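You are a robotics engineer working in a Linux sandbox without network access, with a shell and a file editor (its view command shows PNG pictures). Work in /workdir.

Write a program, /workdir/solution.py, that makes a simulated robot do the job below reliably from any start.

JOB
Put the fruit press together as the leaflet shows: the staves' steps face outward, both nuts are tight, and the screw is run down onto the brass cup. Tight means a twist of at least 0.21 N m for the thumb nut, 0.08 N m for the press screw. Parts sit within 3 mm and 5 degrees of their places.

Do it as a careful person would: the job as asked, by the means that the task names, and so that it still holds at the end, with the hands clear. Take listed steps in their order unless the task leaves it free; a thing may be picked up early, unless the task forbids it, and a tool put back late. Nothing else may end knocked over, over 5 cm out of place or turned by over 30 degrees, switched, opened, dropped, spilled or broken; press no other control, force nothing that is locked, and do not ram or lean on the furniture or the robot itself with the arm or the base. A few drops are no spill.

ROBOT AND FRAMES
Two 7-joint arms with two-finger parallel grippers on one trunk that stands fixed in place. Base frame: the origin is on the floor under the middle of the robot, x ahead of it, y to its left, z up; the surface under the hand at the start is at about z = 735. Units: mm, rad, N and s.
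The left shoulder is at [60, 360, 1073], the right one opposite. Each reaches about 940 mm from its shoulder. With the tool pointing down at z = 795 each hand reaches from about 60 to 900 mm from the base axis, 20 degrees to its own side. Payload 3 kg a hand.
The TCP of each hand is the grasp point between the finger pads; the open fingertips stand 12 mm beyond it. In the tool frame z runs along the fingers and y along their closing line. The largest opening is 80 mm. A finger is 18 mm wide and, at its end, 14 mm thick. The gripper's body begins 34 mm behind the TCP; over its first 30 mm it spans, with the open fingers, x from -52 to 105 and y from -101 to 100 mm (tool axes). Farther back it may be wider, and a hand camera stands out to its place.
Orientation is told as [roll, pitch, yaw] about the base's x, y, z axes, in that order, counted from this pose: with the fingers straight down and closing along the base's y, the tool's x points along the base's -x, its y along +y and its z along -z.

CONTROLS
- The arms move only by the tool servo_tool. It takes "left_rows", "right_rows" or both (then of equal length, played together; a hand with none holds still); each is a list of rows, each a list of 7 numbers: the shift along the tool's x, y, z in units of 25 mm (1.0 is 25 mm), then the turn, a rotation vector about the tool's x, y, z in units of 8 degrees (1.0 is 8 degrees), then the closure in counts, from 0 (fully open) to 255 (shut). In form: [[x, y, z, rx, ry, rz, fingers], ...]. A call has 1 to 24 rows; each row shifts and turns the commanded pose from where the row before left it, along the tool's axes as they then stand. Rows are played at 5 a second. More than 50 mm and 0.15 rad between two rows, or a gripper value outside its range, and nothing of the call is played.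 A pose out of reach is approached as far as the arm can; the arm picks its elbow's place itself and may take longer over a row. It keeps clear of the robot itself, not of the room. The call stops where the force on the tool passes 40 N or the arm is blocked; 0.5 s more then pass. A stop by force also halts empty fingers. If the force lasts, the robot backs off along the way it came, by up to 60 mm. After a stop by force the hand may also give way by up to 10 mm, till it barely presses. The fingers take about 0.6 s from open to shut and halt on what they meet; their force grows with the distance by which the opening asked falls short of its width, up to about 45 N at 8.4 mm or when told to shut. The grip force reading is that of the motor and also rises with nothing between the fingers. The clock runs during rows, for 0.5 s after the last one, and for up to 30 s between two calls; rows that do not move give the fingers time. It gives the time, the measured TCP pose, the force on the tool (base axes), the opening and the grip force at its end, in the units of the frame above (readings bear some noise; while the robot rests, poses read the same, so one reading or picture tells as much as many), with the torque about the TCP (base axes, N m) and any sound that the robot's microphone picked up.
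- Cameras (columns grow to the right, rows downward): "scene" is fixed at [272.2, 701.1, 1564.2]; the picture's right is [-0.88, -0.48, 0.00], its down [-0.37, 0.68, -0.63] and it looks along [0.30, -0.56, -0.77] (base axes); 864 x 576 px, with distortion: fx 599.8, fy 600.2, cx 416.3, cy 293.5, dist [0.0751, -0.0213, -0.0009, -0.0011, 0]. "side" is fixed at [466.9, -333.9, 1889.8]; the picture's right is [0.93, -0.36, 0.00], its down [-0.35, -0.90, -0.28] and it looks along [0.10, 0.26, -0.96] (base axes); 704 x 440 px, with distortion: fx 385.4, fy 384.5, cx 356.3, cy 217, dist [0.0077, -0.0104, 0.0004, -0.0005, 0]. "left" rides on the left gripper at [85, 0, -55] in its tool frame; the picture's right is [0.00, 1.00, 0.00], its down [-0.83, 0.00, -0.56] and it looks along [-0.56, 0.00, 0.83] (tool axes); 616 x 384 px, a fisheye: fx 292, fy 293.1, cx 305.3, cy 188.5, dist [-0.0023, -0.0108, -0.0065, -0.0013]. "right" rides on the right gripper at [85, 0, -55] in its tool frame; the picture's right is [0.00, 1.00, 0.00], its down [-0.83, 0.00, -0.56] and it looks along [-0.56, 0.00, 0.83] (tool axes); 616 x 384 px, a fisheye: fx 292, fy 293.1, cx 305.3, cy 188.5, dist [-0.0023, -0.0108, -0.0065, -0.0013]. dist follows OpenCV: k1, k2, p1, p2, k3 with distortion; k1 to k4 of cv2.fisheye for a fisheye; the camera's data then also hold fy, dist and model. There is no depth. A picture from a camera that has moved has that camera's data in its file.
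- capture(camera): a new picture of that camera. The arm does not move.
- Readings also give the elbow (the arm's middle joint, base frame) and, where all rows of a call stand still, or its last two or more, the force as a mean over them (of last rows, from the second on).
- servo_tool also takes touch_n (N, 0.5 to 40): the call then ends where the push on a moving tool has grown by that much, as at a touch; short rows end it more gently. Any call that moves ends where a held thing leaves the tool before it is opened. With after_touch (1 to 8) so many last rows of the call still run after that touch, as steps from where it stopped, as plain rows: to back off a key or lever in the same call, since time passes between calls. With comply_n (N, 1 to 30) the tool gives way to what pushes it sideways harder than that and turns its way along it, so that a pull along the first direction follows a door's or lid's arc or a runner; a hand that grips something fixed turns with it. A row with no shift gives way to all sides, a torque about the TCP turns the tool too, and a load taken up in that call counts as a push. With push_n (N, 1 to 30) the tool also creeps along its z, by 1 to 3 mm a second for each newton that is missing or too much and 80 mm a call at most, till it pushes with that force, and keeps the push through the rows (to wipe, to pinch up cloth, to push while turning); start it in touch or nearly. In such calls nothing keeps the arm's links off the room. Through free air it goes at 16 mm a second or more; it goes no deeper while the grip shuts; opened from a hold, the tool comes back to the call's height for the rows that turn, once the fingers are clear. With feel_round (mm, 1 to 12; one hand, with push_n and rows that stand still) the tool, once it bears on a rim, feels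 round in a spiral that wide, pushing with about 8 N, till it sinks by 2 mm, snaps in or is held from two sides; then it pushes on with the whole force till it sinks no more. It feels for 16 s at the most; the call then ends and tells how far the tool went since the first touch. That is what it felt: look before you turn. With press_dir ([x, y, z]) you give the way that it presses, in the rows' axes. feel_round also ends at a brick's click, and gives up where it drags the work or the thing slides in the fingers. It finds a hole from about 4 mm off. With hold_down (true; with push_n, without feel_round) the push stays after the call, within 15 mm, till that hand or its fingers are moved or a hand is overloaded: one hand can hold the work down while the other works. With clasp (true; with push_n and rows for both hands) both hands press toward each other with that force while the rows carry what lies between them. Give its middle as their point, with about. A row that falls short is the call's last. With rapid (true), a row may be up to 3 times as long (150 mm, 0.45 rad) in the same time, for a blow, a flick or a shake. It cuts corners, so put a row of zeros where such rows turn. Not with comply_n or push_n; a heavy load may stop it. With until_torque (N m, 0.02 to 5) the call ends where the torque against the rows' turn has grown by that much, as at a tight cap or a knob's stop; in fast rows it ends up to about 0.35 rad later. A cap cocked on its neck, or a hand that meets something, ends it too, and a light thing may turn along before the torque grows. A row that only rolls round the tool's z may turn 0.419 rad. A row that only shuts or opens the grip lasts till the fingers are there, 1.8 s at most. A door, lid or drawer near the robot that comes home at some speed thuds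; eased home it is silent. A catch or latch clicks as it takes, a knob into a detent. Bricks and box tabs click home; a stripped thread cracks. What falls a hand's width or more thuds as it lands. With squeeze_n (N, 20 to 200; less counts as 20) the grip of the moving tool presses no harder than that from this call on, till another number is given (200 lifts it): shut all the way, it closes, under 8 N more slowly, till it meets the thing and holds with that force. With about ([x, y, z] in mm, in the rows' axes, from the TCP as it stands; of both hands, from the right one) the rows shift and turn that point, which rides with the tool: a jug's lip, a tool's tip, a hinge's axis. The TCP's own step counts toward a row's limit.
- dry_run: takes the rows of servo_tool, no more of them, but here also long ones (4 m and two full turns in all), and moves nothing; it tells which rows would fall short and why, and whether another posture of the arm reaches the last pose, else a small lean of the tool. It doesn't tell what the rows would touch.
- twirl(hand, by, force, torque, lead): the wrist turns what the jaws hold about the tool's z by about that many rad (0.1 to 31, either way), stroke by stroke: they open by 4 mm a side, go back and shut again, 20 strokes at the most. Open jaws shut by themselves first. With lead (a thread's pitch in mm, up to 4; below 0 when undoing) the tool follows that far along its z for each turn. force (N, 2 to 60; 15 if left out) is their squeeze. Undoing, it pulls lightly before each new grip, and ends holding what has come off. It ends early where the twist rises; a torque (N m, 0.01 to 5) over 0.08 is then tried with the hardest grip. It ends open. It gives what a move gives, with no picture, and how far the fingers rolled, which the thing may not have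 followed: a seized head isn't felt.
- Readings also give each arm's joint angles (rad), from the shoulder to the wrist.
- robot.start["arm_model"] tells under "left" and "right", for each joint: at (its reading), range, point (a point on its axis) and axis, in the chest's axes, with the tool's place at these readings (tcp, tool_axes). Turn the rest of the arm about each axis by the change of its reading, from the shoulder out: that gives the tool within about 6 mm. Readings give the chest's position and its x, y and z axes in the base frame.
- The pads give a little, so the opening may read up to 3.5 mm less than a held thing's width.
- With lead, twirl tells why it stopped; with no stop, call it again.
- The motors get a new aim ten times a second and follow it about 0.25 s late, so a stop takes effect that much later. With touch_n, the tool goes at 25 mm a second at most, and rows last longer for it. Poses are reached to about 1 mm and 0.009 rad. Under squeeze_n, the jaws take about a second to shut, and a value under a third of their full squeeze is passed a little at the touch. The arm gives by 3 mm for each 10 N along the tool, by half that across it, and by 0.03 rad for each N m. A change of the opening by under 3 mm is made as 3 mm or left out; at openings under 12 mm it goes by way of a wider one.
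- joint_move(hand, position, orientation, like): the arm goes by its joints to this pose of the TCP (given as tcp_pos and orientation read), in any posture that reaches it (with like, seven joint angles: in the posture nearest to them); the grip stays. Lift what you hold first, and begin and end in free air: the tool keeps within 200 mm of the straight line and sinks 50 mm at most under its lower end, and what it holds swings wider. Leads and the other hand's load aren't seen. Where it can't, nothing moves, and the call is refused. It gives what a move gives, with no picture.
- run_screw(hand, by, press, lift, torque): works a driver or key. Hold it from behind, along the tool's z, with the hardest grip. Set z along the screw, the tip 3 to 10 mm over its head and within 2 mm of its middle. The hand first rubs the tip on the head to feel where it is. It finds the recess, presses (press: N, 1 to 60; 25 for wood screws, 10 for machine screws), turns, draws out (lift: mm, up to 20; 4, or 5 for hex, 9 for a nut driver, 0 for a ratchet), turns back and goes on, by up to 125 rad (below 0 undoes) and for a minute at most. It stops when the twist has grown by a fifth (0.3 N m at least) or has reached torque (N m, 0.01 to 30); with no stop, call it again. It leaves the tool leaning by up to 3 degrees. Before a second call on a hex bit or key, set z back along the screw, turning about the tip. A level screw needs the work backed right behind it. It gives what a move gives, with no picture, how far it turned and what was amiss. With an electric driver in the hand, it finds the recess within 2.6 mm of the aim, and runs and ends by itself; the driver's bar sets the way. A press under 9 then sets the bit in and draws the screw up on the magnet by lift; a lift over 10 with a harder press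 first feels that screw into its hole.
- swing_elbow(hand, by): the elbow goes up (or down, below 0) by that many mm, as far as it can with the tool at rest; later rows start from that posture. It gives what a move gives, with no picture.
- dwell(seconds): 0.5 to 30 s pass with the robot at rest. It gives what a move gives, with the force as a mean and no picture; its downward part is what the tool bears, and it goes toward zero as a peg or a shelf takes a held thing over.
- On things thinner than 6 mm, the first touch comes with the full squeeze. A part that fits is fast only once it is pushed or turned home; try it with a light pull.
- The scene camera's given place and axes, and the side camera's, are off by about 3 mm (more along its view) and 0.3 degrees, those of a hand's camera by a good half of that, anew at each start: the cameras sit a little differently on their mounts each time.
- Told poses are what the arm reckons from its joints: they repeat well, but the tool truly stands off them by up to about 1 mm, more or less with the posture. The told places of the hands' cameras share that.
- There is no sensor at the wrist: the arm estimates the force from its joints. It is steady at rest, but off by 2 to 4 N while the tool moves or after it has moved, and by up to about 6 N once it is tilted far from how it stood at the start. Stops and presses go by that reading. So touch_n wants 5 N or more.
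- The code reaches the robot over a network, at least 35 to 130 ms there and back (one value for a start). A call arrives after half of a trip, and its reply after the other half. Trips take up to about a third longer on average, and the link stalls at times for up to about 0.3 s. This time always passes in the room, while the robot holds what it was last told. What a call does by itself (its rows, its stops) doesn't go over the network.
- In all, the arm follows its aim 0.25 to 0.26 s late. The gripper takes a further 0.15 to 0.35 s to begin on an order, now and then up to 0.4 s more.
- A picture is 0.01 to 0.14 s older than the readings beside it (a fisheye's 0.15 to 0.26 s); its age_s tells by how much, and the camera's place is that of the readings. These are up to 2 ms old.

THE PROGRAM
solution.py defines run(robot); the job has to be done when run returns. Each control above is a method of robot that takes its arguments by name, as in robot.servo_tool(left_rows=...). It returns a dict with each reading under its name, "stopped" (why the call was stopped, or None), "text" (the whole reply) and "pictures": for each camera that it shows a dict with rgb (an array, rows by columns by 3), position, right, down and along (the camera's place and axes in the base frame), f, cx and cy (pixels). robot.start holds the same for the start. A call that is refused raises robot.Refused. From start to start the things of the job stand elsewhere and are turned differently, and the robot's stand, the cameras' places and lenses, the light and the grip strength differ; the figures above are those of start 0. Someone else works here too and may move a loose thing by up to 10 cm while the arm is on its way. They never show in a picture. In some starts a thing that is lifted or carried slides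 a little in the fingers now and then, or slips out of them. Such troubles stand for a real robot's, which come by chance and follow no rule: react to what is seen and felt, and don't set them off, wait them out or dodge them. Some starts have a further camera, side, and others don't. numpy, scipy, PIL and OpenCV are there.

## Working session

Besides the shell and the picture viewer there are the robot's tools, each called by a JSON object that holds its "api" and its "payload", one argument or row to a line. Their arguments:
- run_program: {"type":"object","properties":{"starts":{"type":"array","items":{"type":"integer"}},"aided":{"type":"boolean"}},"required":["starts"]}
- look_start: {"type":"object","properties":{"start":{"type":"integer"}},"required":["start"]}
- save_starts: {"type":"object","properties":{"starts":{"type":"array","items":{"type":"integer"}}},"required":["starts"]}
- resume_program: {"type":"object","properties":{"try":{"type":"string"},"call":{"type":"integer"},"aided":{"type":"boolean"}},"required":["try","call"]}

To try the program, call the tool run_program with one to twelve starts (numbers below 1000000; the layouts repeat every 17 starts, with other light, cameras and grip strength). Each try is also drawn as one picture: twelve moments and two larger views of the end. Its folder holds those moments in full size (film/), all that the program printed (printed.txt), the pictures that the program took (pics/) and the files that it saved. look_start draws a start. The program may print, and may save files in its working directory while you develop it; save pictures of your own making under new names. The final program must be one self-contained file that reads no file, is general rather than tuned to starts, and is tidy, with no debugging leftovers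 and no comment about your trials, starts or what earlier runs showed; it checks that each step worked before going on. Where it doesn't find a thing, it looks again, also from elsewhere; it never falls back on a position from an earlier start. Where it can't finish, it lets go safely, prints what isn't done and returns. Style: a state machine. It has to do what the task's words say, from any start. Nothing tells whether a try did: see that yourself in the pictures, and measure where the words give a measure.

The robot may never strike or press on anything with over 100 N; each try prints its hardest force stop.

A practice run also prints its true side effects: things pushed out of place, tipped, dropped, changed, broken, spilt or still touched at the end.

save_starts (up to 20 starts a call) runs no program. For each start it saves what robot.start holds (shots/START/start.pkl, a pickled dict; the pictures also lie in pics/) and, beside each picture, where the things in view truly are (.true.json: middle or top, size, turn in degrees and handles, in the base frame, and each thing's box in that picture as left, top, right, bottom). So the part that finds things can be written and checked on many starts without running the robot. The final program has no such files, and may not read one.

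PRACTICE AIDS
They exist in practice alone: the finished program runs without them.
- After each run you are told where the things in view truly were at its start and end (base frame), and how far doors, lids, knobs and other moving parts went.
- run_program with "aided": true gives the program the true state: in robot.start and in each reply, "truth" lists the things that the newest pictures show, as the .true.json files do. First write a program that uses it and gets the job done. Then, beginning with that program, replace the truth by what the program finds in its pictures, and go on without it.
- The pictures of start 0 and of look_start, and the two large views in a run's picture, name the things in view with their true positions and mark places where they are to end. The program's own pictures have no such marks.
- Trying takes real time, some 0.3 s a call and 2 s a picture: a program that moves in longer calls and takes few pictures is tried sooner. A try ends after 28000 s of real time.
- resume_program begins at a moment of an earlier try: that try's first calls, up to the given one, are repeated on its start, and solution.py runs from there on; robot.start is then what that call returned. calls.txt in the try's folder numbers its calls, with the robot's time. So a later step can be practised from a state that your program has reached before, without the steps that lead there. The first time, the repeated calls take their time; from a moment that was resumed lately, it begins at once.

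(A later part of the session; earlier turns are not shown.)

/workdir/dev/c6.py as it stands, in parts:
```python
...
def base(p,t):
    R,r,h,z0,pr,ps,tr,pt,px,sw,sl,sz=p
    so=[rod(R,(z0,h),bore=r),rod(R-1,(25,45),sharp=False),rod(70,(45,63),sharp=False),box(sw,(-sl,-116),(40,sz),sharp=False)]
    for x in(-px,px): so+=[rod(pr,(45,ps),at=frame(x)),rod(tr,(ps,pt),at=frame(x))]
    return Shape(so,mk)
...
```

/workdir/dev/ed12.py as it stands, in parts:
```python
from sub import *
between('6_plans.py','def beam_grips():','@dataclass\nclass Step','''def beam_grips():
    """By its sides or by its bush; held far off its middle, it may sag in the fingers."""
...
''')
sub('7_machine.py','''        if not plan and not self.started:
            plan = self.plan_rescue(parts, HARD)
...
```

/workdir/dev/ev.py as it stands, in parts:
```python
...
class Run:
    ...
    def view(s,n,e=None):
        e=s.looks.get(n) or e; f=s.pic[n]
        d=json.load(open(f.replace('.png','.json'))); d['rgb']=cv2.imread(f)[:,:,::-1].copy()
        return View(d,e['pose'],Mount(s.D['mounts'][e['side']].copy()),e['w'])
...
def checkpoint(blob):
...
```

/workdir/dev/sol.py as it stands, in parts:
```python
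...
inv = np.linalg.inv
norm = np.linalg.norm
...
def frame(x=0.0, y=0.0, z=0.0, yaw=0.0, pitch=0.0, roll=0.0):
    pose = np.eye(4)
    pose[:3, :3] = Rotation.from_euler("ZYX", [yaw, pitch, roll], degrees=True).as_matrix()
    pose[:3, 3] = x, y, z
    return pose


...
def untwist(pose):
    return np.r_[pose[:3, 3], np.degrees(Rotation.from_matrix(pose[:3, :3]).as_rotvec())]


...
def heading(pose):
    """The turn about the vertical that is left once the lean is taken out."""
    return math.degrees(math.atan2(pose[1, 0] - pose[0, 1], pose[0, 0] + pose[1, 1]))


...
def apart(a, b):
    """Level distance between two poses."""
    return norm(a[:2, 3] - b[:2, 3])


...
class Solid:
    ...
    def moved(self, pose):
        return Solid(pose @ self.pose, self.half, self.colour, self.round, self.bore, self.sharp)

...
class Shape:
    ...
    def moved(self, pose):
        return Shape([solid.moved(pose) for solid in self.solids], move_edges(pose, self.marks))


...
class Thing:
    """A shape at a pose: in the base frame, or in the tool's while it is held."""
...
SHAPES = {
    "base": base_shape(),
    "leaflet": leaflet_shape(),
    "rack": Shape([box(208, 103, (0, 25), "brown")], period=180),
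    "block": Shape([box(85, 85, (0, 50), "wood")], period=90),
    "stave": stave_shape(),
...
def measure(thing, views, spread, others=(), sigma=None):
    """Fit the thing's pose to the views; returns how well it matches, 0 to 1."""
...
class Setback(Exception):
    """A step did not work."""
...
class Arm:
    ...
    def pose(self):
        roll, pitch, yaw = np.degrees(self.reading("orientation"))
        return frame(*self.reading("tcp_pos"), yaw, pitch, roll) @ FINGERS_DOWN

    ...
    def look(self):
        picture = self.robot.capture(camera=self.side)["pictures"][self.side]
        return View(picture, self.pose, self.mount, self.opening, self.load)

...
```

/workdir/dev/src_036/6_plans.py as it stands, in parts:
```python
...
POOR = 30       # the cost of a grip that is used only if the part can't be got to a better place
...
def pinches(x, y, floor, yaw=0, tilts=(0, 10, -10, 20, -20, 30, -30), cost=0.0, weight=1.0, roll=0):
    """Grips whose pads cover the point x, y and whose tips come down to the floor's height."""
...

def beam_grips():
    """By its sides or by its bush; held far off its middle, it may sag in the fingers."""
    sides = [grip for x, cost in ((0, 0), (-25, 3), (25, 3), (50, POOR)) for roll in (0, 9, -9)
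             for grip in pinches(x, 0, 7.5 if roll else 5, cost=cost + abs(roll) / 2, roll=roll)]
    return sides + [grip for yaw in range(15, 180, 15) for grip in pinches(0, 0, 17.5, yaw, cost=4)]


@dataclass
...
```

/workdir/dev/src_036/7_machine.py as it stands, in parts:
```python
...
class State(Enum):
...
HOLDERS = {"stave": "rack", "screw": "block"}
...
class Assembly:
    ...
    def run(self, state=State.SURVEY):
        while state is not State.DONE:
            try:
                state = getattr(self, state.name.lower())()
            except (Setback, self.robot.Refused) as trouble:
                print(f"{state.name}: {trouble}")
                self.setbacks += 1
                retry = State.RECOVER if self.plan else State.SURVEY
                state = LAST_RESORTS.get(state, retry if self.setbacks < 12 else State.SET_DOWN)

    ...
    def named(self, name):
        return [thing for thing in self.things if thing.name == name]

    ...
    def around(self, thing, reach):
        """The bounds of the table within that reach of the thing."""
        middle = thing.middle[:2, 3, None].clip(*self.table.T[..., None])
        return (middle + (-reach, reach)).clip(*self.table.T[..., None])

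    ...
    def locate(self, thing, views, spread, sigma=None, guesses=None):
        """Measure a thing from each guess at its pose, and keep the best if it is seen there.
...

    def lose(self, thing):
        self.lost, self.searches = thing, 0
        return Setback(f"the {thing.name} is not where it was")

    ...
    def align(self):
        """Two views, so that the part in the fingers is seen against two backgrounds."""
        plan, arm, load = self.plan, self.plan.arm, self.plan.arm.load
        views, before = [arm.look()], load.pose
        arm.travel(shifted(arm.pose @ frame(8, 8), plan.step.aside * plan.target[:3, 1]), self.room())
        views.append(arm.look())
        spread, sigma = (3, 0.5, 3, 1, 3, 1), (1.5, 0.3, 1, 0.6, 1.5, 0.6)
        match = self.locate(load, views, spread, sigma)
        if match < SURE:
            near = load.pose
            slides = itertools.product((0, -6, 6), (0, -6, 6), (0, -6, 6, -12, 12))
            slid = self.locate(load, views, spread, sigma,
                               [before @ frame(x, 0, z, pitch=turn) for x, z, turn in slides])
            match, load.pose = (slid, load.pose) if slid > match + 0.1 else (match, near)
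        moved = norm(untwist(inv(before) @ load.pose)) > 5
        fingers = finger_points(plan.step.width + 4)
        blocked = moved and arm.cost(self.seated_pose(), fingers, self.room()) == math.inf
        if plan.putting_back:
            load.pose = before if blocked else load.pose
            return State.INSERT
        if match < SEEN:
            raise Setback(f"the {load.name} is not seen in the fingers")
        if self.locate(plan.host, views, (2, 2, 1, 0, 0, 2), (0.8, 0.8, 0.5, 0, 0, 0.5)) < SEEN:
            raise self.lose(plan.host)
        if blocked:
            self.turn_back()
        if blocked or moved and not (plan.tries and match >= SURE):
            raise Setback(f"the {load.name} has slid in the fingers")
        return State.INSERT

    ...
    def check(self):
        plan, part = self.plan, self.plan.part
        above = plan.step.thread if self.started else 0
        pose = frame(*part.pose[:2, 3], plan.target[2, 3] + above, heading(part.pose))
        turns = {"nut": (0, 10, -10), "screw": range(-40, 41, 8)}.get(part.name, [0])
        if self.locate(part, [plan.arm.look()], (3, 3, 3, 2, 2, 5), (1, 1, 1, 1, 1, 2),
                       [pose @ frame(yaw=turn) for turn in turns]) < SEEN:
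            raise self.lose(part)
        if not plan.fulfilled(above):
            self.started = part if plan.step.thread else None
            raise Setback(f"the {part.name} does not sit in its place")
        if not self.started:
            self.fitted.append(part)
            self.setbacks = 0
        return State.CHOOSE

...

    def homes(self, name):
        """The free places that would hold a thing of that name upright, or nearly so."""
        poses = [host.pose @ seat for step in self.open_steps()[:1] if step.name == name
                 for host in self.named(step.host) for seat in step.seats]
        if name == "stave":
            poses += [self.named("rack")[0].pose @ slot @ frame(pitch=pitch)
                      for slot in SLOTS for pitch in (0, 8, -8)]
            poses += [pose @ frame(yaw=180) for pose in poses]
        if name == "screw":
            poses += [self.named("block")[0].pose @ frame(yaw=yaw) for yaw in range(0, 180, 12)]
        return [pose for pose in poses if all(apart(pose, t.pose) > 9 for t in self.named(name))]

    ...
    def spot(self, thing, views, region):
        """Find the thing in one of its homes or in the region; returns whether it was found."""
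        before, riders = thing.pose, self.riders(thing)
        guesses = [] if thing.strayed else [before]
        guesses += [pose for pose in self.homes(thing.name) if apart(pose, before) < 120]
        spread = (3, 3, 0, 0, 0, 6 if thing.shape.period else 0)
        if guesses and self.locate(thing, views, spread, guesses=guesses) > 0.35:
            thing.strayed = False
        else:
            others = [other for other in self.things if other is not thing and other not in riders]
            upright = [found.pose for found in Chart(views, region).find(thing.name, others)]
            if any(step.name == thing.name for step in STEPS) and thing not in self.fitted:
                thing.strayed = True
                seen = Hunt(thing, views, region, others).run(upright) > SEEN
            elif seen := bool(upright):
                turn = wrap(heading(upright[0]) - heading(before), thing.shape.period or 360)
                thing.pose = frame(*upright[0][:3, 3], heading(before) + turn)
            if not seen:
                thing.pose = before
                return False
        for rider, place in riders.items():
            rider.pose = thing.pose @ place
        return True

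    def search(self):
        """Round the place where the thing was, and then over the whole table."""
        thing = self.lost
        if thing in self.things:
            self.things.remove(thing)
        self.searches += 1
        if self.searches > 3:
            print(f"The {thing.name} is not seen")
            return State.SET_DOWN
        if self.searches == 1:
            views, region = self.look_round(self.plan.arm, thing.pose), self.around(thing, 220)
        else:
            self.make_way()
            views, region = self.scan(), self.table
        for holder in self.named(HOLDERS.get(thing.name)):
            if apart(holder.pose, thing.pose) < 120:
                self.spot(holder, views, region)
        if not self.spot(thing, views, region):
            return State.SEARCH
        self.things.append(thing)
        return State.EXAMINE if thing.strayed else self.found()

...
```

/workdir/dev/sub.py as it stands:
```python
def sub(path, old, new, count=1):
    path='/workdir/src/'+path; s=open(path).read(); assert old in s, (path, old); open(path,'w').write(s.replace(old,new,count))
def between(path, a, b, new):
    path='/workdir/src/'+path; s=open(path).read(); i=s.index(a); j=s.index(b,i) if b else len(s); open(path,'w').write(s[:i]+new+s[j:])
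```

View /workdir/out/a.png

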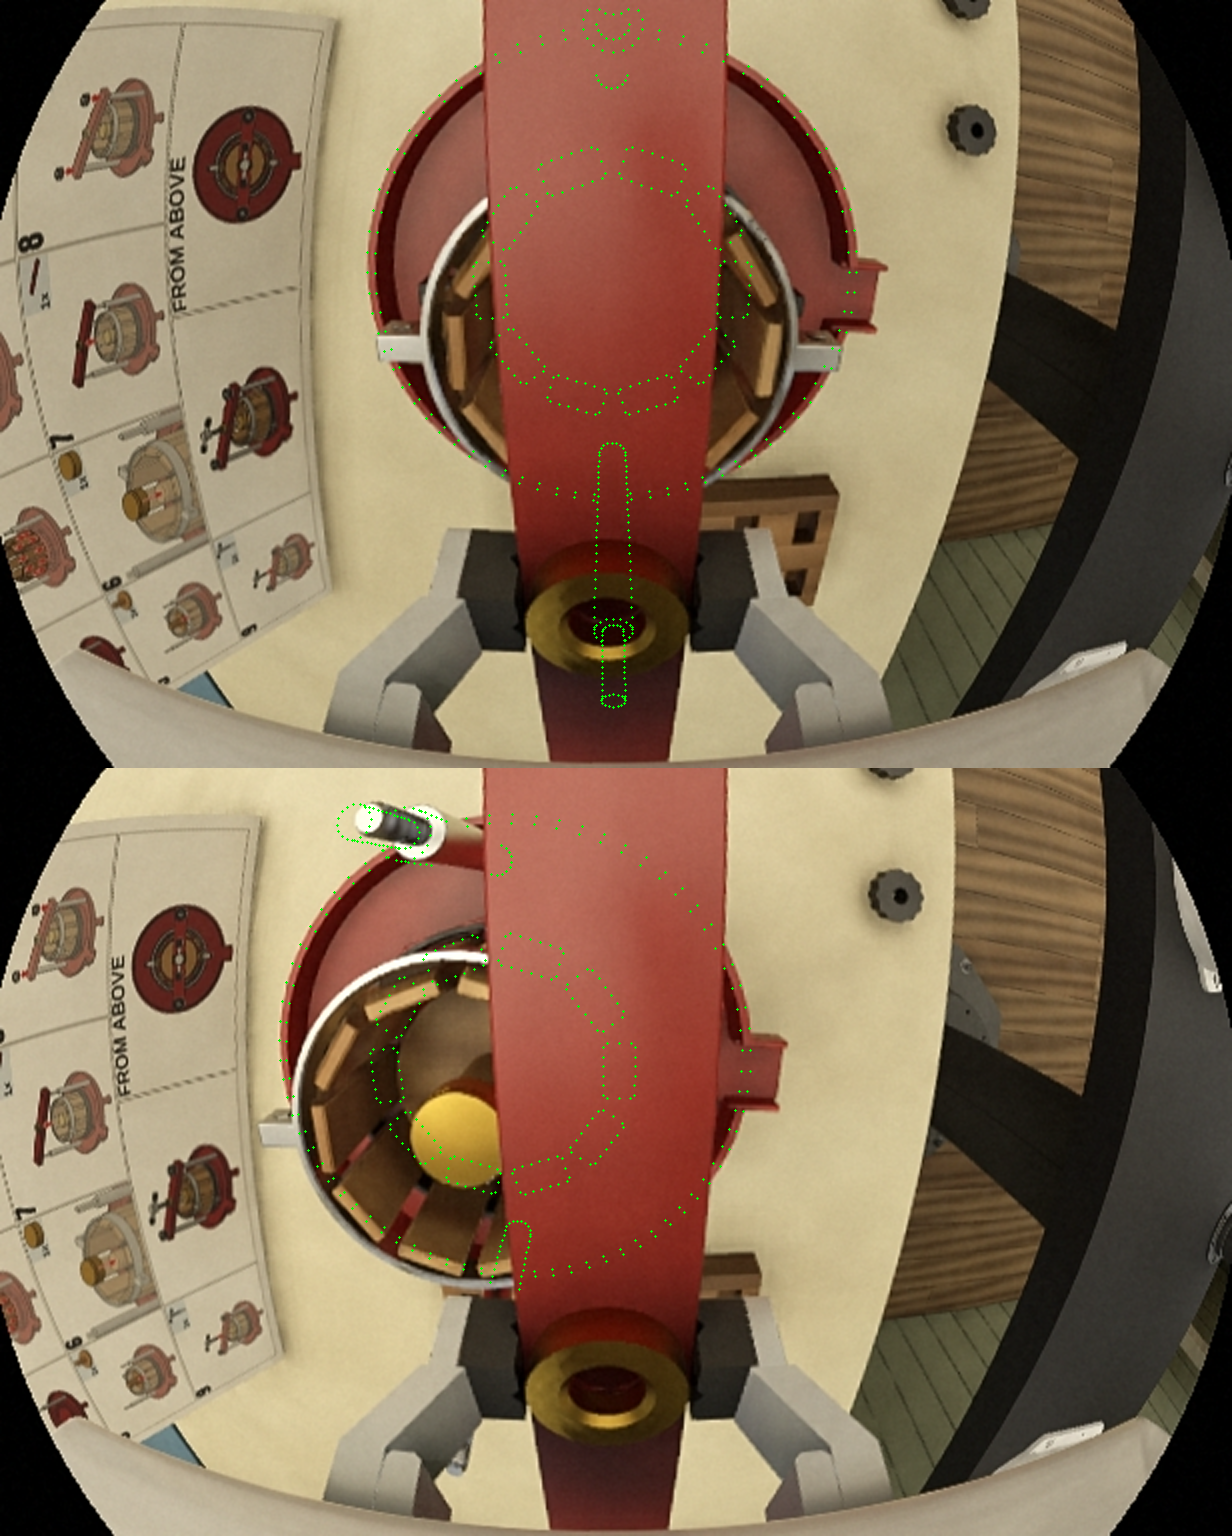

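```bash
cd /workdir/dev; cat > h1.py <<'EOF'
from ev import *
def case(R,e):
    mk=lambda name,pose,held:Thing(name,SHAPES[name].moved(inv(e['grip'])) if held else SHAPES[name],pose,held)
    views=[R.view(n) for n in e['n']]
    ld=mk(*e['load'],True) if e['load'] else None
    for v in views:
        if ld: v.carried.append(ld)
    return views,[mk(n,p,False) for n,p in e['things']]
if __name__=='__main__':
    R=Run('036_start69')
    for e in R.events:
        if e['name']=='base' and len(e['n'])==2 and e['n'][-1] in (280,289,338,365):
            views,others=case(R,e)
            t=Thing('base',SHAPES['base'],e['before'])
            print(e['n'],np.r_[t.pose[:3,3],heading(t.pose)].round(1))
            for k in range(3):
                m=measure(t,views,(2,2,1,0,0,2),others,(0.8,0.8,0.5,0,0,0.5)); print('  narrow',round(m,2),np.r_[t.pose[:3,3],heading(t.pose)].round(1))
            t.pose=e['before']
            for sp,sg in (((6,6,0,0,0,4),None),((2,2,1,0,0,2),(0.8,0.8,0.5,0,0,0.5))):
                m=measure(t,views,sp,others,sg); print('  wide',round(m,2),np.r_[t.pose[:3,3],heading(t.pose)].round(1))
            p=t.pose
            for yaw in (-3,-1.5,0,1.5,3):
                t.pose=p@frame(yaw=yaw)
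                m=measure(t,views,(1,1,0,0,0,1),others,(0.8,0.8,0.5,0,0,1)); print('  yaw',yaw,round(m,3),np.r_[t.pose[:3,3],heading(t.pose)].round(1))
EOF
python3 h1.py; sed -n 60,273p ../src/1_geometry*
```

```text
[278, 280] [ 633.6 -189.   734.9  -91.5]
  narrow 0.7 [ 633.1 -188.3  735.1  -91.5]
  narrow 0.71 [ 633.  -188.1  735.   -91.5]
  narrow 0.69 [ 633.  -188.3  735.   -91.5]
  wide 0.69 [ 633.  -188.1  734.9  -91.6]
  wide 0.69 [ 633.  -188.3  735.1  -91.5]
  yaw -3 0.632 [ 632.6 -187.9  735.   -91.7]
  yaw -1.5 0.692 [ 633.  -188.1  735.   -91.5]
  yaw 0 0.695 [ 633.1 -188.3  735.1  -91.5]
  yaw 1.5 0.706 [ 633.  -188.1  735.   -91.5]
  yaw 3 0.672 [ 633.1 -188.1  735.2  -91.5]
[287, 289] [ 633.1 -188.3  735.1  -91.5]
  narrow 0.71 [ 633.5 -189.5  735.   -91.5]
  narrow 0.71 [ 633.5 -189.6  735.   -91.5]
  narrow 0.71 [ 633.5 -189.6  735.   -91.5]
  wide 0.72 [ 633.5 -189.6  735.1  -91.5]
  wide 0.71 [ 633.5 -189.6  735.   -91.5]
  yaw -3 0.638 [ 633.5 -189.5  735.1  -91.5]
  yaw -1.5 0.704 [ 633.5 -189.5  735.   -91.5]
  yaw 0 0.71 [ 633.5 -189.6  735.   -91.5]
  yaw 1.5 0.71 [ 633.7 -190.   735.2  -91.4]
  yaw 3 0.66 [ 633.9 -190.   735.3  -91.3]
[336, 338] [ 633.5 -189.5  735.1  -91.5]
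  narrow 0.59 [ 631.7 -193.4  735.   -89.8]
  narrow 0.82 [ 631.4 -194.1  734.7  -93. ]
  narrow 0.84 [ 631.5 -194.   734.7  -93.2]
  wide 0.82 [ 631.5 -193.9  735.1  -93.3]
  wide 0.84 [ 631.5 -193.9  734.8  -93.2]
  yaw -3 0.728 [ 631.6 -193.6  734.9  -94.2]
  yaw -1.5 0.835 [ 631.5 -194.   734.7  -93.2]
  yaw 0 0.841 [ 631.5 -194.   734.7  -93.2]
  yaw 1.5 0.844 [ 631.5 -194.   734.7  -93.2]
  yaw 3 0.642 [ 631.5 -193.9  734.8  -91.5]
[363, 365] [ 631.6 -193.6  734.9  -91.1]
  narrow 0.68 [ 630.8 -195.7  735.1  -91.7]
  narrow 0.81 [ 630.7 -196.5  734.9  -93.8]
  narrow 0.83 [ 630.7 -196.5  734.8  -94. ]
  wide 0.83 [ 630.7 -196.5  734.9  -94. ]
  wide 0.83 [ 630.7 -196.5  734.8  -94. ]
  yaw -3 0.653 [ 630.7 -197.3  734.5  -96.2]
  yaw -1.5 0.833 [ 630.7 -196.5  734.8  -94. ]
  yaw 0 0.832 [ 630.7 -196.5  734.8  -94. ]
  yaw 1.5 0.834 [ 630.7 -196.5  734.8  -94. ]
  yaw 3 0.69 [ 630.7 -196.1  735.   -92.8]


def untwist(pose):
    return np.r_[pose[:3, 3], np.degrees(Rotation.from_matrix(pose[:3, :3]).as_rotvec())]


def apply(pose, points):
    return points @ pose[:3, :3].T + pose[:3, 3]


def apply_all(poses, points):
    return points @ poses[:, :3, :3].swapaxes(1, 2) + poses[:, None, :3, 3]


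def shifted(pose, by):
    pose = pose.copy()
    pose[:3, 3] += by
    return pose


def at_height(pose, z):
    return shifted(pose, (z - pose[2, 3]) * UP)


def heading(pose):
    """The turn about the vertical that is left once the lean is taken out."""
    return math.degrees(math.atan2(pose[1, 0] - pose[0, 1], pose[0, 0] + pose[1, 1]))


def lean(pose):
    """The angle between the pose's z and the vertical."""
    return math.degrees(math.acos(np.clip(pose[2, 2], -1, 1)))


def wrap(angle, period=360.0):
    return (angle + period / 2) % period - period / 2


def apart(a, b):
    """Level distance between two poses."""
    return norm(a[:2, 3] - b[:2, 3])


def differ(a, b, shift, turn):
    change = untwist(inv(a) @ b)
    return norm(change[:3]) > shift or norm(change[3:]) > turn


@dataclass
class Solid:
    """A box, or a rod along its own z that may have a bore."""
    pose: np.ndarray
    half: np.ndarray
    colour: str = ""
    round: bool = False
    bore: float = 0.0
    sharp: bool = True      # whether its edges are used for measuring

    def moved(self, pose):
        return Solid(pose @ self.pose, self.half, self.colour, self.round, self.bore, self.sharp)

    def distance(self, points):
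        """Signed distance of the points from the surface."""
        p = np.abs((points - self.pose[:3, 3]) @ self.pose[:3, :3])
        if self.round:
            r = np.hypot(p[..., 0], p[..., 1])
            a = b = np.maximum(r - self.half[0], self.bore - r if self.bore else -np.inf)
            b = np.minimum(b, 0)
        else:
            a, b = p[..., 0] - self.half[0], p[..., 1] - self.half[1]
        c = p[..., 2] - self.half[2]
        outside = np.sqrt(sum(np.maximum(v, 0) ** 2 for v in (a, b, c)))
        return outside + np.minimum(np.maximum(np.maximum(a, b), c), 0)

    def hides(self, points, eye, grow):
        """Whether the solid, grown by so much, lies between each point and the eye."""
        start = (points - self.pose[:3, 3]) @ self.pose[:3, :3]
        ray = (eye - points) @ self.pose[:3, :3]
        length = norm(ray, axis=1)
        ray = ray / length[:, None] + 1e-9
        half = self.half + grow
        a, b = (-half - start) / ray, (half - start) / ray
        enter = np.maximum(np.minimum(a, b).max(axis=1), 0)
        leave = np.minimum(np.maximum(a, b).min(axis=1), length)
        if not self.round:
            return leave - enter > 0.3
        level = (ray[:, :2] ** 2).sum(axis=1)
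        nearest = -(start[:, :2] * ray[:, :2]).sum(axis=1) / level
        miss = ((start[:, :2] + nearest[:, None] * ray[:, :2]) ** 2).sum(axis=1)

        def chord(radius):
            span = np.sqrt(np.maximum(max(radius, 0) ** 2 - miss, 0) / level)
            return np.maximum(np.minimum(leave, nearest + span)
                              - np.maximum(enter, nearest - span), 0)

        return chord(half[0]) - (chord(self.bore - grow) if self.bore else 0) > 0.3

    def edges(self, eye):
        """Samples of the rims, corners and outline, as seen from the eye."""
        x, y, z = self.half
        if self.round:
            rims = [circle(r, h) for r in (x, self.bore) if r for h in (-z, z)]
            ex, ey, _ = apply(inv(self.pose), eye)
            if math.hypot(ex, ey) > x:
                spread = math.acos(x / math.hypot(ex, ey))
                for angle in math.atan2(ey, ex) + np.array([-spread, spread]):
                    foot = x * math.cos(angle), x * math.sin(angle)
                    rims.append(line((*foot, -z), (*foot, z)))
            return move_edges(self.pose, np.vstack(rims))
        corners = list(itertools.product((-x, x), (-y, y), (-z, z)))
        return move_edges(self.pose, np.vstack([
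            line(a, b) for a, b in itertools.combinations(corners, 2)
            if np.count_nonzero(np.subtract(a, b)) == 1]))


def box(x, y, z, colour="", at=np.eye(4), sharp=True):
    """A box between the pairs of bounds; a single number stands for a centred size."""
    bounds = np.array([(-v / 2, v / 2) if np.isscalar(v) else v for v in (x, y, z)], float)
    return Solid(at @ frame(*bounds.mean(axis=1)), np.ptp(bounds, axis=1) / 2, colour, sharp=sharp)


def rod(radius, z, colour="", at=np.eye(4), bore=0.0, sharp=True):
    half = np.array([radius, radius, abs(z[1] - z[0]) / 2])
    return Solid(at @ frame(z=(z[0] + z[1]) / 2), half, colour, True, bore, sharp)


def surface(solids, pitch):
    """Points all over the solids, about so far apart."""
    points = []
    for solid in solids:
        axes = (np.linspace(-h, h, math.ceil(2 * h / pitch) + 1) for h in solid.half)
        grid = np.stack(np.meshgrid(*axes), axis=-1).reshape(-1, 3)
        grid = grid[(np.abs(grid) > solid.half - 1e-6).any(axis=1)]
        if solid.round:
            radius = norm(grid[:, :2], axis=1, keepdims=True) + 1e-9
            grid[:, :2] *= np.clip(radius, solid.bore, solid.half[0]) / radius
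        points.append(apply(solid.pose, grid))
    return np.vstack(points)


# An edge sample is a point, a direction and a sign: +1 where the picture is
# brighter on the edge's left, -1 on its right, 0 where that is not known.

def line(a, b, sign=0, pitch=2.5):
    a, b = np.array(a, float), np.array(b, float)
    length = norm(b - a)
    count = int(np.clip(length / pitch, 2, 24))
    trim = min(0.3, 1.8 / length)
    along = np.linspace(trim, 1 - trim, count)[:, None]
    return np.hstack([a + along * (b - a), np.tile([*(b - a) / length, sign], (count, 1))])


def outline(corners, sign=0, pitch=2.5):
    return np.vstack([line(a, b, sign, pitch) for a, b in zip(corners, corners[1:])])


def circle(radius, z, sign=0):
    angle = np.linspace(0, 2 * math.pi, int(np.clip(radius * 2.5, 16, 72)), endpoint=False)
    c, s, one = np.cos(angle), np.sin(angle), np.ones_like(angle)
    return np.stack([radius * c, radius * s, z * one, -s, c, 0 * one, sign * one], axis=1)


def move_edges(pose, edges):
    return np.hstack([apply(pose, edges[:, :3]), edges[:, 3:6] @ pose[:3, :3].T, edges[:, 6:]])


@dataclass
class Shape:
    """Solids and further edges, about an origin under the middle."""
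    solids: list
    marks: np.ndarray = field(default_factory=lambda: np.zeros((0, 7)))
    period: float = 360.0       # the turn that leaves it alike; 0 for a round thing
    alone: bool = False         # whether bare table is to be seen all round it

    @property
    def middle(self):
        corners = surface(self.solids, 100)
        return (corners.min(axis=0) + corners.max(axis=0)) / 2

    def moved(self, pose):
        return Shape([solid.moved(pose) for solid in self.solids], move_edges(pose, self.marks))


@dataclass(eq=False)
class Thing:
    """A shape at a pose: in the base frame, or in the tool's while it is held."""
    name: str
    shape: Shape
    pose: np.ndarray
    held: bool = False
    strayed: bool = False       # whether it has fallen, and so may lie any way up

    def solids(self):
        return [solid.moved(self.pose) for solid in self.shape.solids]

    @property
    def middle(self):
        return frame(*apply(self.pose, self.shape.middle))

    def rested(self):
        """Its pose if it were tipped to lie flat on the table."""
        axis = self.pose[:3, np.argmax(np.abs(self.pose[2, :3]))]
        tip, _ = Rotation.align_vectors([UP], [axis * np.sign(axis[2])])
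        pose = self.middle @ twist([0, 0, 0, *tip.as_rotvec(True)]) @ inv(self.middle) @ self.pose
        return shifted(pose, (TABLE - apply(pose, surface(self.shape.solids, 8))[:, 2].min()) * UP)

    def level_off(self):
        """Take it to stand squarely on the table if it nearly does."""
        if self.name.endswith("hoop") and lean(self.pose) > 90:
            self.pose = self.pose @ frame(z=2 * self.shape.middle[2], roll=180)
        if lean(self.pose) < 6 and abs(self.pose[2, 3] - TABLE) < 4:
            self.pose, self.strayed = self.rested(), False
```

```bash
cd /workdir/dev; cat > h2.py <<'EOF'
from h1 import *
import time
par=int(sys.argv[1]); N=0
for d in sorted(glob.glob('/workdir/runs/036_*'))[par::2]:
    R=Run(d.split('/')[-1])
    for i,e in enumerate(R.events):
        if e['name'] in('base','plate','beam') and len(e['n'])==2 and not e['held'] and not e.get('hunt') and e['load'] and (e['load'][0]!='stave' or i%3==0):
            views,others=case(R,e); N+=1
            t=Thing(e['name'],SHAPES[e['name']],e['before'])
            m0=measure(t,views,(2,2,1,0,0,2),others,(0.8,0.8,0.5,0,0,0.5)); p0=t.pose
            t.pose=e['before']; t0=time.time()
            measure(t,views,(6,6,0,0,0,4),others)
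            m1=measure(t,views,(2,2,1,0,0,2),others,(0.8,0.8,0.5,0,0,0.5)); dd=untwist(inv(p0)@t.pose)
            if norm(dd[:3])>0.6 or abs(dd[5])>0.4 and e['name']!='plate': print(d[-11:],e['n'],e['load'][0],'on',e['name'],round(m0,2),round(m1,2),dd.round(1),'%.1fs'%(time.time()-t0),flush=True)
print(N)
EOF
(OMP_NUM_THREADS=1 python3 h2.py 0 > h0.txt &  OMP_NUM_THREADS=1 python3 h2.py 1 > h1.txt; wait); cat h0.txt h1.txt
```

```text
74
036_start69 [336, 338] beam on base 0.59 0.84 [ 0.5 -0.2 -0.2  0.   0.  -3.5] 0.2s
036_start69 [363, 365] beam on base 0.68 0.83 [ 0.8 -0.  -0.3  0.   0.  -2.2] 0.1s
036_start69 [394, 396] beam on base 0.21 0.64 [ 9.2 -3.  -0.1  0.   0.  -3.2] 0.2s
72
```

```bash
cd /workdir; for f in runs/036_start66 $(grep -l "stave did not go in" runs/030_*/log.txt | xargs dirname); do echo $f; n=$(grep -n "stave did not go in" $f/log.txt | head -1 | cut -d: -f1); sed -n "$((n-24)),$((n+18))p" $f/log.txt | grep -vE "^[A-Z_]+ after" | sed -E 's/stopped in row/row/' | cut -c1-215; done
```

```text
runs/036_start66
    @38 stave m0.55 [-0.2 -0.1 0.0 0.3 0.1 -0.5] -> [392.5 -50.6 779.8 -180.0]
===== stave left grip [-3.0 0.0 95.5 90.0 0.0 0.0] () seat [33 -45 45 0 0 -54]
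  #39 t102 l 14  [471.4 124.7 884.0 -86.1 -0.2 0.0] F[-0.3 1.9 -1.6] Tz 0.18 w 24.2  
    @40 stave m0.62 [0.3 -0.5 0.0 0.0 0.0 0.0] -> [468.7 125.0 743.0 -176.2]
  #42 t105 l 12 touch_n=8 [472.2 125.3 839.4 -86.2 -0.2 -0.1] F[1.4 2.4 1.5] Tz 0.16 w 24.2  
    @43 stave m0.51 [-0.2 0.6 0.0 0.0 0.0 -0.1] -> [468.9 124.5 743.0 -176.3]
  #44 t106 l 1  [471.8 125.2 838.2 -86.2 0.2 -0.2] F[0.7 2.4 1.8] Tz 0.21 w 7.3  
  #45 t107 l 4  [471.9 125.8 862.7 -86.1 0.3 -0.2] F[0.9 3.3 -2.3] Tz 0.07 w 7.0  
  #46 t111 l 17  [405.5 -82.4 992.4 -53.9 0.0 0.1] F[0.6 2.9 0.4] Tz 0.01 w 7.0  
  #48 t113 l 3  [407.8 -70.8 998.9 -53.8 0.1 0.1] F[0.5 0.9 -0.2] Tz 0.03 w 7.0  
    @49 stave(held) m0.75 [-0.9 0.0 0.1 -0.3 0.2 -0.3] -> [-0.9 0.0 0.1 -0.3 0.2 -0.3]
    @49 base m0.82 [0.1 -0.3 -0.0 0.0 0.0 -0.1] -> [447.7 -50.0 734.7 -89.7]
  #50 t118 l 24 touch_n=10 [403.3 -81.2 898.0 -53.8 -0.3 -0.2] F[1.4 1.8 -0.1] Tz 0.15 w 7.0  
  #51 t119 l 1 touch_n=10 [403.5 -81.2 898.1 -53.8 -0.3 -0.2] F[1.4 1.9 -0.2] Tz 0.13 w 7.0  
  #52 t121 l 11 touch_n=6 [405.0 -81.6 879.2 -53.8 -0.4 -0.2] F[0.5 1.8 2.1] Tz 0.1 w 7.0  row 9 (left hand): TOUCH
  #53 t123 l 5 touch_n=6 [404.5 -81.1 879.3 -54.2 -0.4 -0.7] F[1.0 1.9 2.3] Tz 0.11 w 7.0  row 4 (left hand): TOUCH
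  #54 t140 l 2 push_n=8 feel_round=3 [405.6 -79.0 877.4 -54.1 -0.8 -0.5] F[-3.6 -1.0 7.4] Tz 0.1 w 7.3  the left tool went since the first touch: [0.9, 2.3, -1.6]
  !!! the stave did not go in
  #55 t141 l 4  [405.5 -76.8 897.5 -53.6 -0.5 -0.1] F[0.3 2.5 -3.2] Tz -0.06 w 7.3  
  #56 t144 l 11  [404.4 -81.3 993.3 -54.1 -0.1 -0.5] F[0.2 0.2 1.3] Tz 0.1 w 7.0  
  #58 t145 l 3  [405.6 -70.0 999.1 -54.1 -0.1 -0.5] F[0.8 -0.6 0.3] Tz 0.08 w 7.0  
    @59 stave(held) m0.75 [0.3 0.1 1.9 0.2 -1.3 -0.2] -> [-0.5 0.1 2.0 -0.1 -1.1 -0.5]
    @59 base m0.82 [0.3 0.2 0.0 0.0 0.0 0.1] -> [447.9 -50.3 734.8 -89.6]
  #60 t151 l 24 touch_n=10 [404.9 -80.9 899.0 -54.1 -0.3 1.3] F[0.4 0.1 1.4] Tz 0.1 w 7.0  
  #61 t154 l 11 touch_n=6 [405.1 -81.9 877.6 -54.1 -0.0 0.9] F[-0.4 0.9 1.1] Tz 0.09 w 7.0  row 10 (left hand): TOUCH
  #62 t154 l 1  [405.1 -81.9 877.5 -54.1 -0.0 0.9] F[-0.5 1.0 1.0] Tz 0.1 w 24.2  
  #63 t156 l 5  [405.0 -82.4 922.5 -54.1 0.1 0.9] F[0.0 1.3 0.1] Tz -0.03 w 24.2  
    @64 stave m0.65 [-0.2 -0.1 -0.4 -0.0 -0.2 -0.5] -> [403.4 -83.9 779.7 -144.1]
===== stave left grip [-3.0 -4.5 96.9 90.0 0.0 -10.0] () seat [53 -17 45 0 0 -18]
runs/030_start61
    @178 stave m0.62 [0.0 -0.3 -0.5 0.5 0.1 1.0] -> [603.3 100.9 779.6 146.1]
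===== stave left grip [-3.0 2.1 97.9 90.0 0.0 20.0] () seat [53 17 45 0 0 18]
  #179 t345 l 24  [643.3 248.5 925.3 -57.5 -0.2 15.5] F[1.7 -0.2 -0.5] Tz 0.1 w 24.2  
  #180 t347 l 7  [653.9 291.8 885.3 -89.5 -0.2 19.9] F[-2.1 0.1 -0.4] Tz -0.09 w 24.2  
    @181 stave m0.56 [-0.1 -0.3 0.0 0.0 0.0 0.3] -> [651.3 294.3 743.0 -179.2]
  #183 t350 l 11 touch_n=8 [654.5 292.8 841.8 -89.5 -0.2 19.9] F[0.4 0.8 0.4] Tz 0.03 w 24.2  
    @184 stave m0.76 [-0.1 0.1 0.0 0.0 0.0 0.3] -> [651.4 294.3 743.0 -178.9]
  #185 t351 l 1  [654.4 292.8 841.8 -89.5 -0.2 19.9] F[0.4 0.9 0.4] Tz 0.03 w 7.0  
  #186 t352 l 4  [654.4 292.4 865.3 -89.5 -0.2 19.9] F[1.0 -1.6 -0.6] Tz -0.01 w 7.0  
  #187 t358 l 24  [667.7 17.9 998.8 19.0 0.1 19.8] F[0.0 -0.5 0.7] Tz -0.05 w 7.0  
  #188 t358 l 1  [667.6 18.0 998.7 19.0 0.1 19.8] F[0.0 -0.5 0.6] Tz -0.05 w 7.0  
  #190 t360 l 2  [657.9 23.2 1001.0 18.9 0.1 19.8] F[1.3 1.3 0.2] Tz 0.07 w 7.0  
    @191 stave(held) m0.60 [-0.6 -0.0 0.6 -0.3 0.1 -0.4] -> [-0.6 -0.0 0.6 -0.3 0.1 -0.4]
    @191 base m0.75 [-0.2 -0.3 0.3 0.0 0.0 -0.1] -> [648.1 68.2 734.8 -89.1]
  #192 t365 l 24 touch_n=10 [666.5 17.6 900.8 18.9 -0.4 19.7] F[2.5 0.3 1.1] Tz -0.16 w 7.0  
  #193 t366 l 1 touch_n=10 [666.5 17.7 901.1 18.9 -0.4 19.7] F[2.4 0.3 1.1] Tz -0.17 w 7.0  
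  #194 t367 l 11 touch_n=6 [667.4 18.7 899.9 18.3 -0.5 20.2] F[-0.3 0.9 -0.9] Tz -0.07 w 7.0  row 5 (left hand): TOUCH
  #195 t384 l 2 push_n=8 feel_round=3 [669.6 18.0 898.5 18.1 -0.6 19.5] F[2.2 2.4 8.8] Tz -0.04 w 7.0  the left tool went since the first touch: [2.0, -0.6, -1.4]
  !!! the stave did not go in
  #196 t386 l 4  [668.8 17.3 918.4 18.6 -0.5 20.1] F[2.2 2.5 -1.4] Tz -0.03 w 7.0  
  #197 t388 l 10  [666.8 18.5 1000.5 18.5 -0.4 20.1] F[2.0 -1.1 -1.0] Tz -0.15 w 7.0  
  #199 t389 l 2  [657.0 24.0 1003.4 18.6 -0.5 20.1] F[0.4 -0.7 -2.2] Tz -0.08 w 7.0  
    @200 stave(held) m0.52 [1.7 -0.0 -0.4 -2.2 0.3 0.0] -> [1.1 -0.1 0.2 -2.5 0.4 -0.3]
    @200 base m0.75 [-0.1 -0.1 0.0 0.0 0.0 -0.0] -> [648.0 68.3 734.8 -89.2]
  #201 t395 l 24 touch_n=10 [668.7 19.3 898.3 18.6 -2.7 19.6] F[0.9 0.4 1.6] Tz 0.05 w 7.0  
  #202 t396 l 1 touch_n=10 [668.8 19.3 898.5 18.6 -2.7 19.6] F[0.9 0.4 1.5] Tz 0.04 w 7.0  
  #203 t398 l 11 touch_n=6 [668.6 18.6 880.6 19.1 -2.1 19.4] F[0.7 -0.6 1.0] Tz -0.12 w 7.0  row 10 (left hand): TOUCH
  #204 t400 l 5 touch_n=6 [668.3 19.7 880.8 19.1 -2.7 19.7] F[1.9 1.3 0.4] Tz 0.03 w 7.0  row 4 (left hand): TOUCH
  #205 t417 l 2 push_n=8 feel_round=3 [669.1 20.8 878.9 17.5 -2.7 19.9] F[-1.8 -1.6 8.1] Tz -0.19 w 7.0  the left tool went since the first touch: [0.7, 1.4, -1.9]
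  #206 t418 l 1  [668.8 20.7 878.9 17.5 -2.7 19.9] F[2.3 -1.5 -1.5] Tz -0.2 w 24.0  
  #207 t420 l 5  [670.7 22.9 919.1 18.5 -2.7 19.9] F[3.1 -0.8 0.4] Tz -0.22 w 24.0  
    @208 stave m0.69 [2.6 -0.4 -1.8 0.6 -0.9 0.8] -> [667.1 13.9 779.4 -71.7]
```

```bash
cd /workdir/dev; cat > ed13.py <<'EOF'
from sub import *
between('6_plans.py','def beam_grips','@dataclass\nclass Step','''def beam_grips():
    """By its sides; held far off its middle, it may sag in the fingers."""
    return [grip for x, cost in ((0, 0), (-25, 3), (25, 3), (50, POOR)) for roll in (0, 9, -9)
            for grip in pinches(x, 0, 7.5 if roll else 5, cost=cost + abs(roll) / 2, roll=roll)]


''')
M='7_machine.py'
sub(M,'''        if self.locate(plan.host, views, (2, 2, 1, 0, 0, 2)''','''        self.locate(plan.host, views, (6, 6, 0, 0, 0, 4))
        if self.locate(plan.host, views, (2, 2, 1, 0, 0, 2)''')
sub(M,'''            except (Setback, self.robot.Refused) as trouble:''','''            except Exception as trouble:    # a setback, a refused call or anything unforeseen''')
sub(M,'''    def lose(self, thing):
        self.lost, self.searches = thing, 0
        return Setback(f"the {thing.name} is not where it was")''','''    def lose(self, thing, how="is not where it was"):
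        self.lost, self.searches = thing, 0
        return Setback(f"the {thing.name} {how}")''')
sub(M,'''        if self.locate(part, [plan.arm.look()], (3, 3, 3, 2, 2, 5), (1, 1, 1, 1, 1, 2),
''','''        tip = 0 if plan.step.thread else 1
        if self.locate(part, [plan.arm.look()], (3, 3, 3, 2 * tip, 2 * tip, 5), (1, 1, 1, tip, tip, 2),
''')
sub(M,'''            raise Setback(f"the {part.name} does not sit in its place")''','''            raise self.lose(part, "does not sit in its place")''')
sub(M,'''        if thing in self.things:
            self.things.remove(thing)
        self.searches += 1''','''        self.searches += 1''')
sub(M,'''        for holder in self.named(HOLDERS.get(thing.name)):
            if apart(holder.pose, thing.pose) < 120:
                self.spot(holder, views, region)
        if not self.spot(thing, views, region):
            return State.SEARCH
        self.things.append(thing)
''','''        for support in self.named(HOLDERS.get(thing.name)) + self.named("base"):
            if support is not thing and apart(support.pose, thing.pose) < 120:
                self.spot(support, views, region)
        if not self.spot(thing, views, region):
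            return State.SEARCH
        if thing not in self.things:
            self.things.append(thing)
''')
sub(M,'''    def homes(self, name):
        """The free places that would hold a thing of that name upright, or nearly so."""
''','''    def homes(self, thing):
        """The free places that would hold the thing upright, or nearly so."""
        name = thing.name
''')
sub(M,'''        return [pose for pose in poses if all(apart(pose, t.pose) > 9 for t in self.named(name))]''',
'''        others = [other for other in self.named(name) if other is not thing]
        return [pose for pose in poses if all(apart(pose, other.pose) > 9 for other in others)]''')
sub(M,'self.homes(thing.name)','self.homes(thing)')
sub(M,'''        spread = (3, 3, 0, 0, 0, 6 if thing.shape.period else 0)
        if guesses''','''        reach = 8 if thing.name == "base" else 3
        spread = (reach, reach, 0, 0, 0, 6 if thing.shape.period else 0)
        if guesses''')
EOF
python3 ed13.py; cd ..; ./build.sh; cd dev; cat > h3.py <<'EOF'
from ev import *
import time
par=int(sys.argv[1]); rng=np.random.default_rng(par)
for d in sorted(glob.glob('/workdir/runs/036_*'))[par::2]:
    R=Run(d.split('/')[-1])
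    C=[c for c in R.D['checks'] if c[1]=='INSPECT']
    if not C: continue
    ns=[n for n in R.looks if n>C[0][0]]; views=[R.view(n) for n in ns]
    out=[]
    for dist,yaw in ((0,0),(5,2),(9,3),(13,2),(18,5),(30,10),(90,25)):
        A=checkpoint(C[0][2]); base,=A.named('base'); true=base.pose; a=rng.uniform(0,360)
        mv=true@frame(yaw=a)@frame(dist)@frame(yaw=-a+yaw)@inv(true)
        for t in [base]+A.fitted: t.pose=mv@t.pose
        ok=A.spot(base,views,A.around(base,220)); e=untwist(inv(true)@base.pose)
        out.append('%s%.1f/%.1f'%('' if ok else 'X',norm(e[:3]),e[5]))
    print(d[-11:],*out,flush=True)
EOF
(OMP_NUM_THREADS=1 python3 h3.py 0 > h0.txt &  OMP_NUM_THREADS=1 python3 h3.py 1 > h1.txt; wait); cat h0.txt h1.txt
```

```text
036_start66 0.9/-0.3 0.9/-0.3 0.9/-0.3 4.9/3.2 5.0/2.3 0.9/-0.4 0.9/-0.4
036_start68 0.7/0.1 0.7/0.1 0.7/0.0 0.7/0.1 0.8/0.0 0.8/0.0 0.8/0.0
036_start70 0.5/-0.0 0.5/0.0 0.5/-0.0 5.0/-4.2 0.6/-0.0 0.6/-0.0 0.6/-0.1
036_start72 0.7/0.3 0.7/0.3 0.7/0.2 0.7/0.2 0.7/0.1 0.8/0.1 0.8/0.1
036_start79 0.3/-0.0 0.3/-0.0 0.3/-0.0 0.3/-0.1 0.3/-0.0 0.3/-0.1 0.3/-0.0
036_start71 0.6/0.2 0.6/0.2 0.6/0.2 3.9/3.3 0.6/0.1 0.6/0.1 0.6/0.1
036_start74 0.4/0.1 0.4/0.1 0.4/0.1 0.4/0.2 0.4/0.1 0.4/0.1 0.4/0.1
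036_start78 0.5/0.3 0.5/0.3 0.5/0.3 0.5/0.2 0.7/0.0 0.7/0.1 0.6/0.0
036_start80 0.2/0.1 0.2/0.1 0.2/0.1 4.1/-3.3 0.3/0.1 0.3/0.1 0.3/0.0
```

```bash
cd /workdir/dev; cat > h4.py <<'EOF'
from ev import *
import time
par=int(sys.argv[1]); rng=np.random.default_rng(par)
for d in sorted(glob.glob('/workdir/runs/036_*'))[par::2]:
    R=Run(d.split('/')[-1])
    C=[c for c in R.D['checks'] if c[1]=='INSPECT']
    if not C: continue
    ns=[n for n in R.looks if n>C[0][0]]; views=[R.view(n) for n in ns]
    out=[]
    for dist,yaw in ((0,0),(9,3),(11,2),(13,2),(13,-2),(15,3),(18,5),(22,3),(2,9),(2,14)):
        A=checkpoint(C[0][2]); base,=A.named('base'); true=base.pose; a=rng.uniform(0,360)
        mv=true@frame(yaw=a)@frame(dist)@frame(yaw=-a+yaw)@inv(true)
        for t in [base]+A.fitted: t.pose=mv@t.pose
        ms=[]
        for k in range(2):
            ms.append(A.locate(base,views,(8,8,0,0,0,6))); e=untwist(inv(true)@base.pose)
        out.append('%.2f>%.2f:%.0f/%.0f'%(*ms,norm(e[:3]),e[5]))
    print(d[-7:],*out,flush=True)
EOF
(OMP_NUM_THREADS=1 python3 h4.py 0 > h0.txt &  OMP_NUM_THREADS=1 python3 h4.py 1 > h1.txt; wait); cat h0.txt h1.txt
```

```text
start66 0.78>0.78:1/-0 0.56>0.78:1/-0 0.71>0.79:1/-0 0.36>0.77:1/-0 0.74>0.78:1/-0 0.74>0.78:1/-0 0.30>0.57:1/5 0.29>0.41:5/2 0.58>0.76:1/-0 0.53>0.54:1/13
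start68 0.80>0.81:1/0 0.77>0.81:1/0 0.70>0.81:1/0 0.40>0.75:1/0 0.36>0.77:1/0 0.34>0.78:1/0 0.34>0.78:1/0 0.15>0.15:22/3 0.72>0.81:1/0 0.64>0.67:1/11
start70 0.73>0.74:1/-0 0.60>0.74:1/-0 0.66>0.74:1/-0 0.64>0.74:1/-0 0.66>0.74:1/-0 0.57>0.74:1/-0 0.24>0.24:18/5 0.17>0.17:22/3 0.58>0.58:1/12 0.57>0.58:1/12
start72 0.72>0.73:1/0 0.60>0.74:1/0 0.59>0.73:1/0 0.69>0.73:1/0 0.35>0.70:1/0 0.30>0.71:1/0 0.28>0.58:1/0 0.22>0.22:22/3 0.65>0.74:1/0 0.48>0.48:1/18
start79 0.84>0.84:0/-0 0.63>0.84:0/-0 0.75>0.84:0/-0 0.60>0.84:0/-0 0.60>0.84:0/-0 0.77>0.84:0/-0 0.34>0.79:0/-0 0.20>0.20:22/3 0.60>0.82:0/-0 0.57>0.56:0/14
start71 0.82>0.83:1/0 0.77>0.83:1/0 0.64>0.83:1/0 0.35>0.79:1/0 0.32>0.76:1/0 0.29>0.78:1/0 0.38>0.83:1/0 0.25>0.25:22/3 0.65>0.83:1/0 0.50>0.51:1/12
start74 0.79>0.80:0/0 0.72>0.81:0/0 0.59>0.80:0/0 0.76>0.80:0/0 0.61>0.80:0/0 0.30>0.76:0/0 0.28>0.76:0/0 0.21>0.21:22/3 0.63>0.80:0/0 0.47>0.49:0/12
start78 0.77>0.79:0/0 0.61>0.79:0/0 0.65>0.79:0/0 0.36>0.77:0/0 0.72>0.79:0/0 0.39>0.78:0/0 0.26>0.52:0/13 0.22>0.22:22/3 0.54>0.55:0/13 0.55>0.54:0/13
start80 0.84>0.84:0/0 0.79>0.84:0/0 0.68>0.84:0/0 0.42>0.80:0/0 0.64>0.84:0/0 0.35>0.79:0/0 0.31>0.70:0/0 0.20>0.20:22/3 0.72>0.84:0/0 0.63>0.66:0/11
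```

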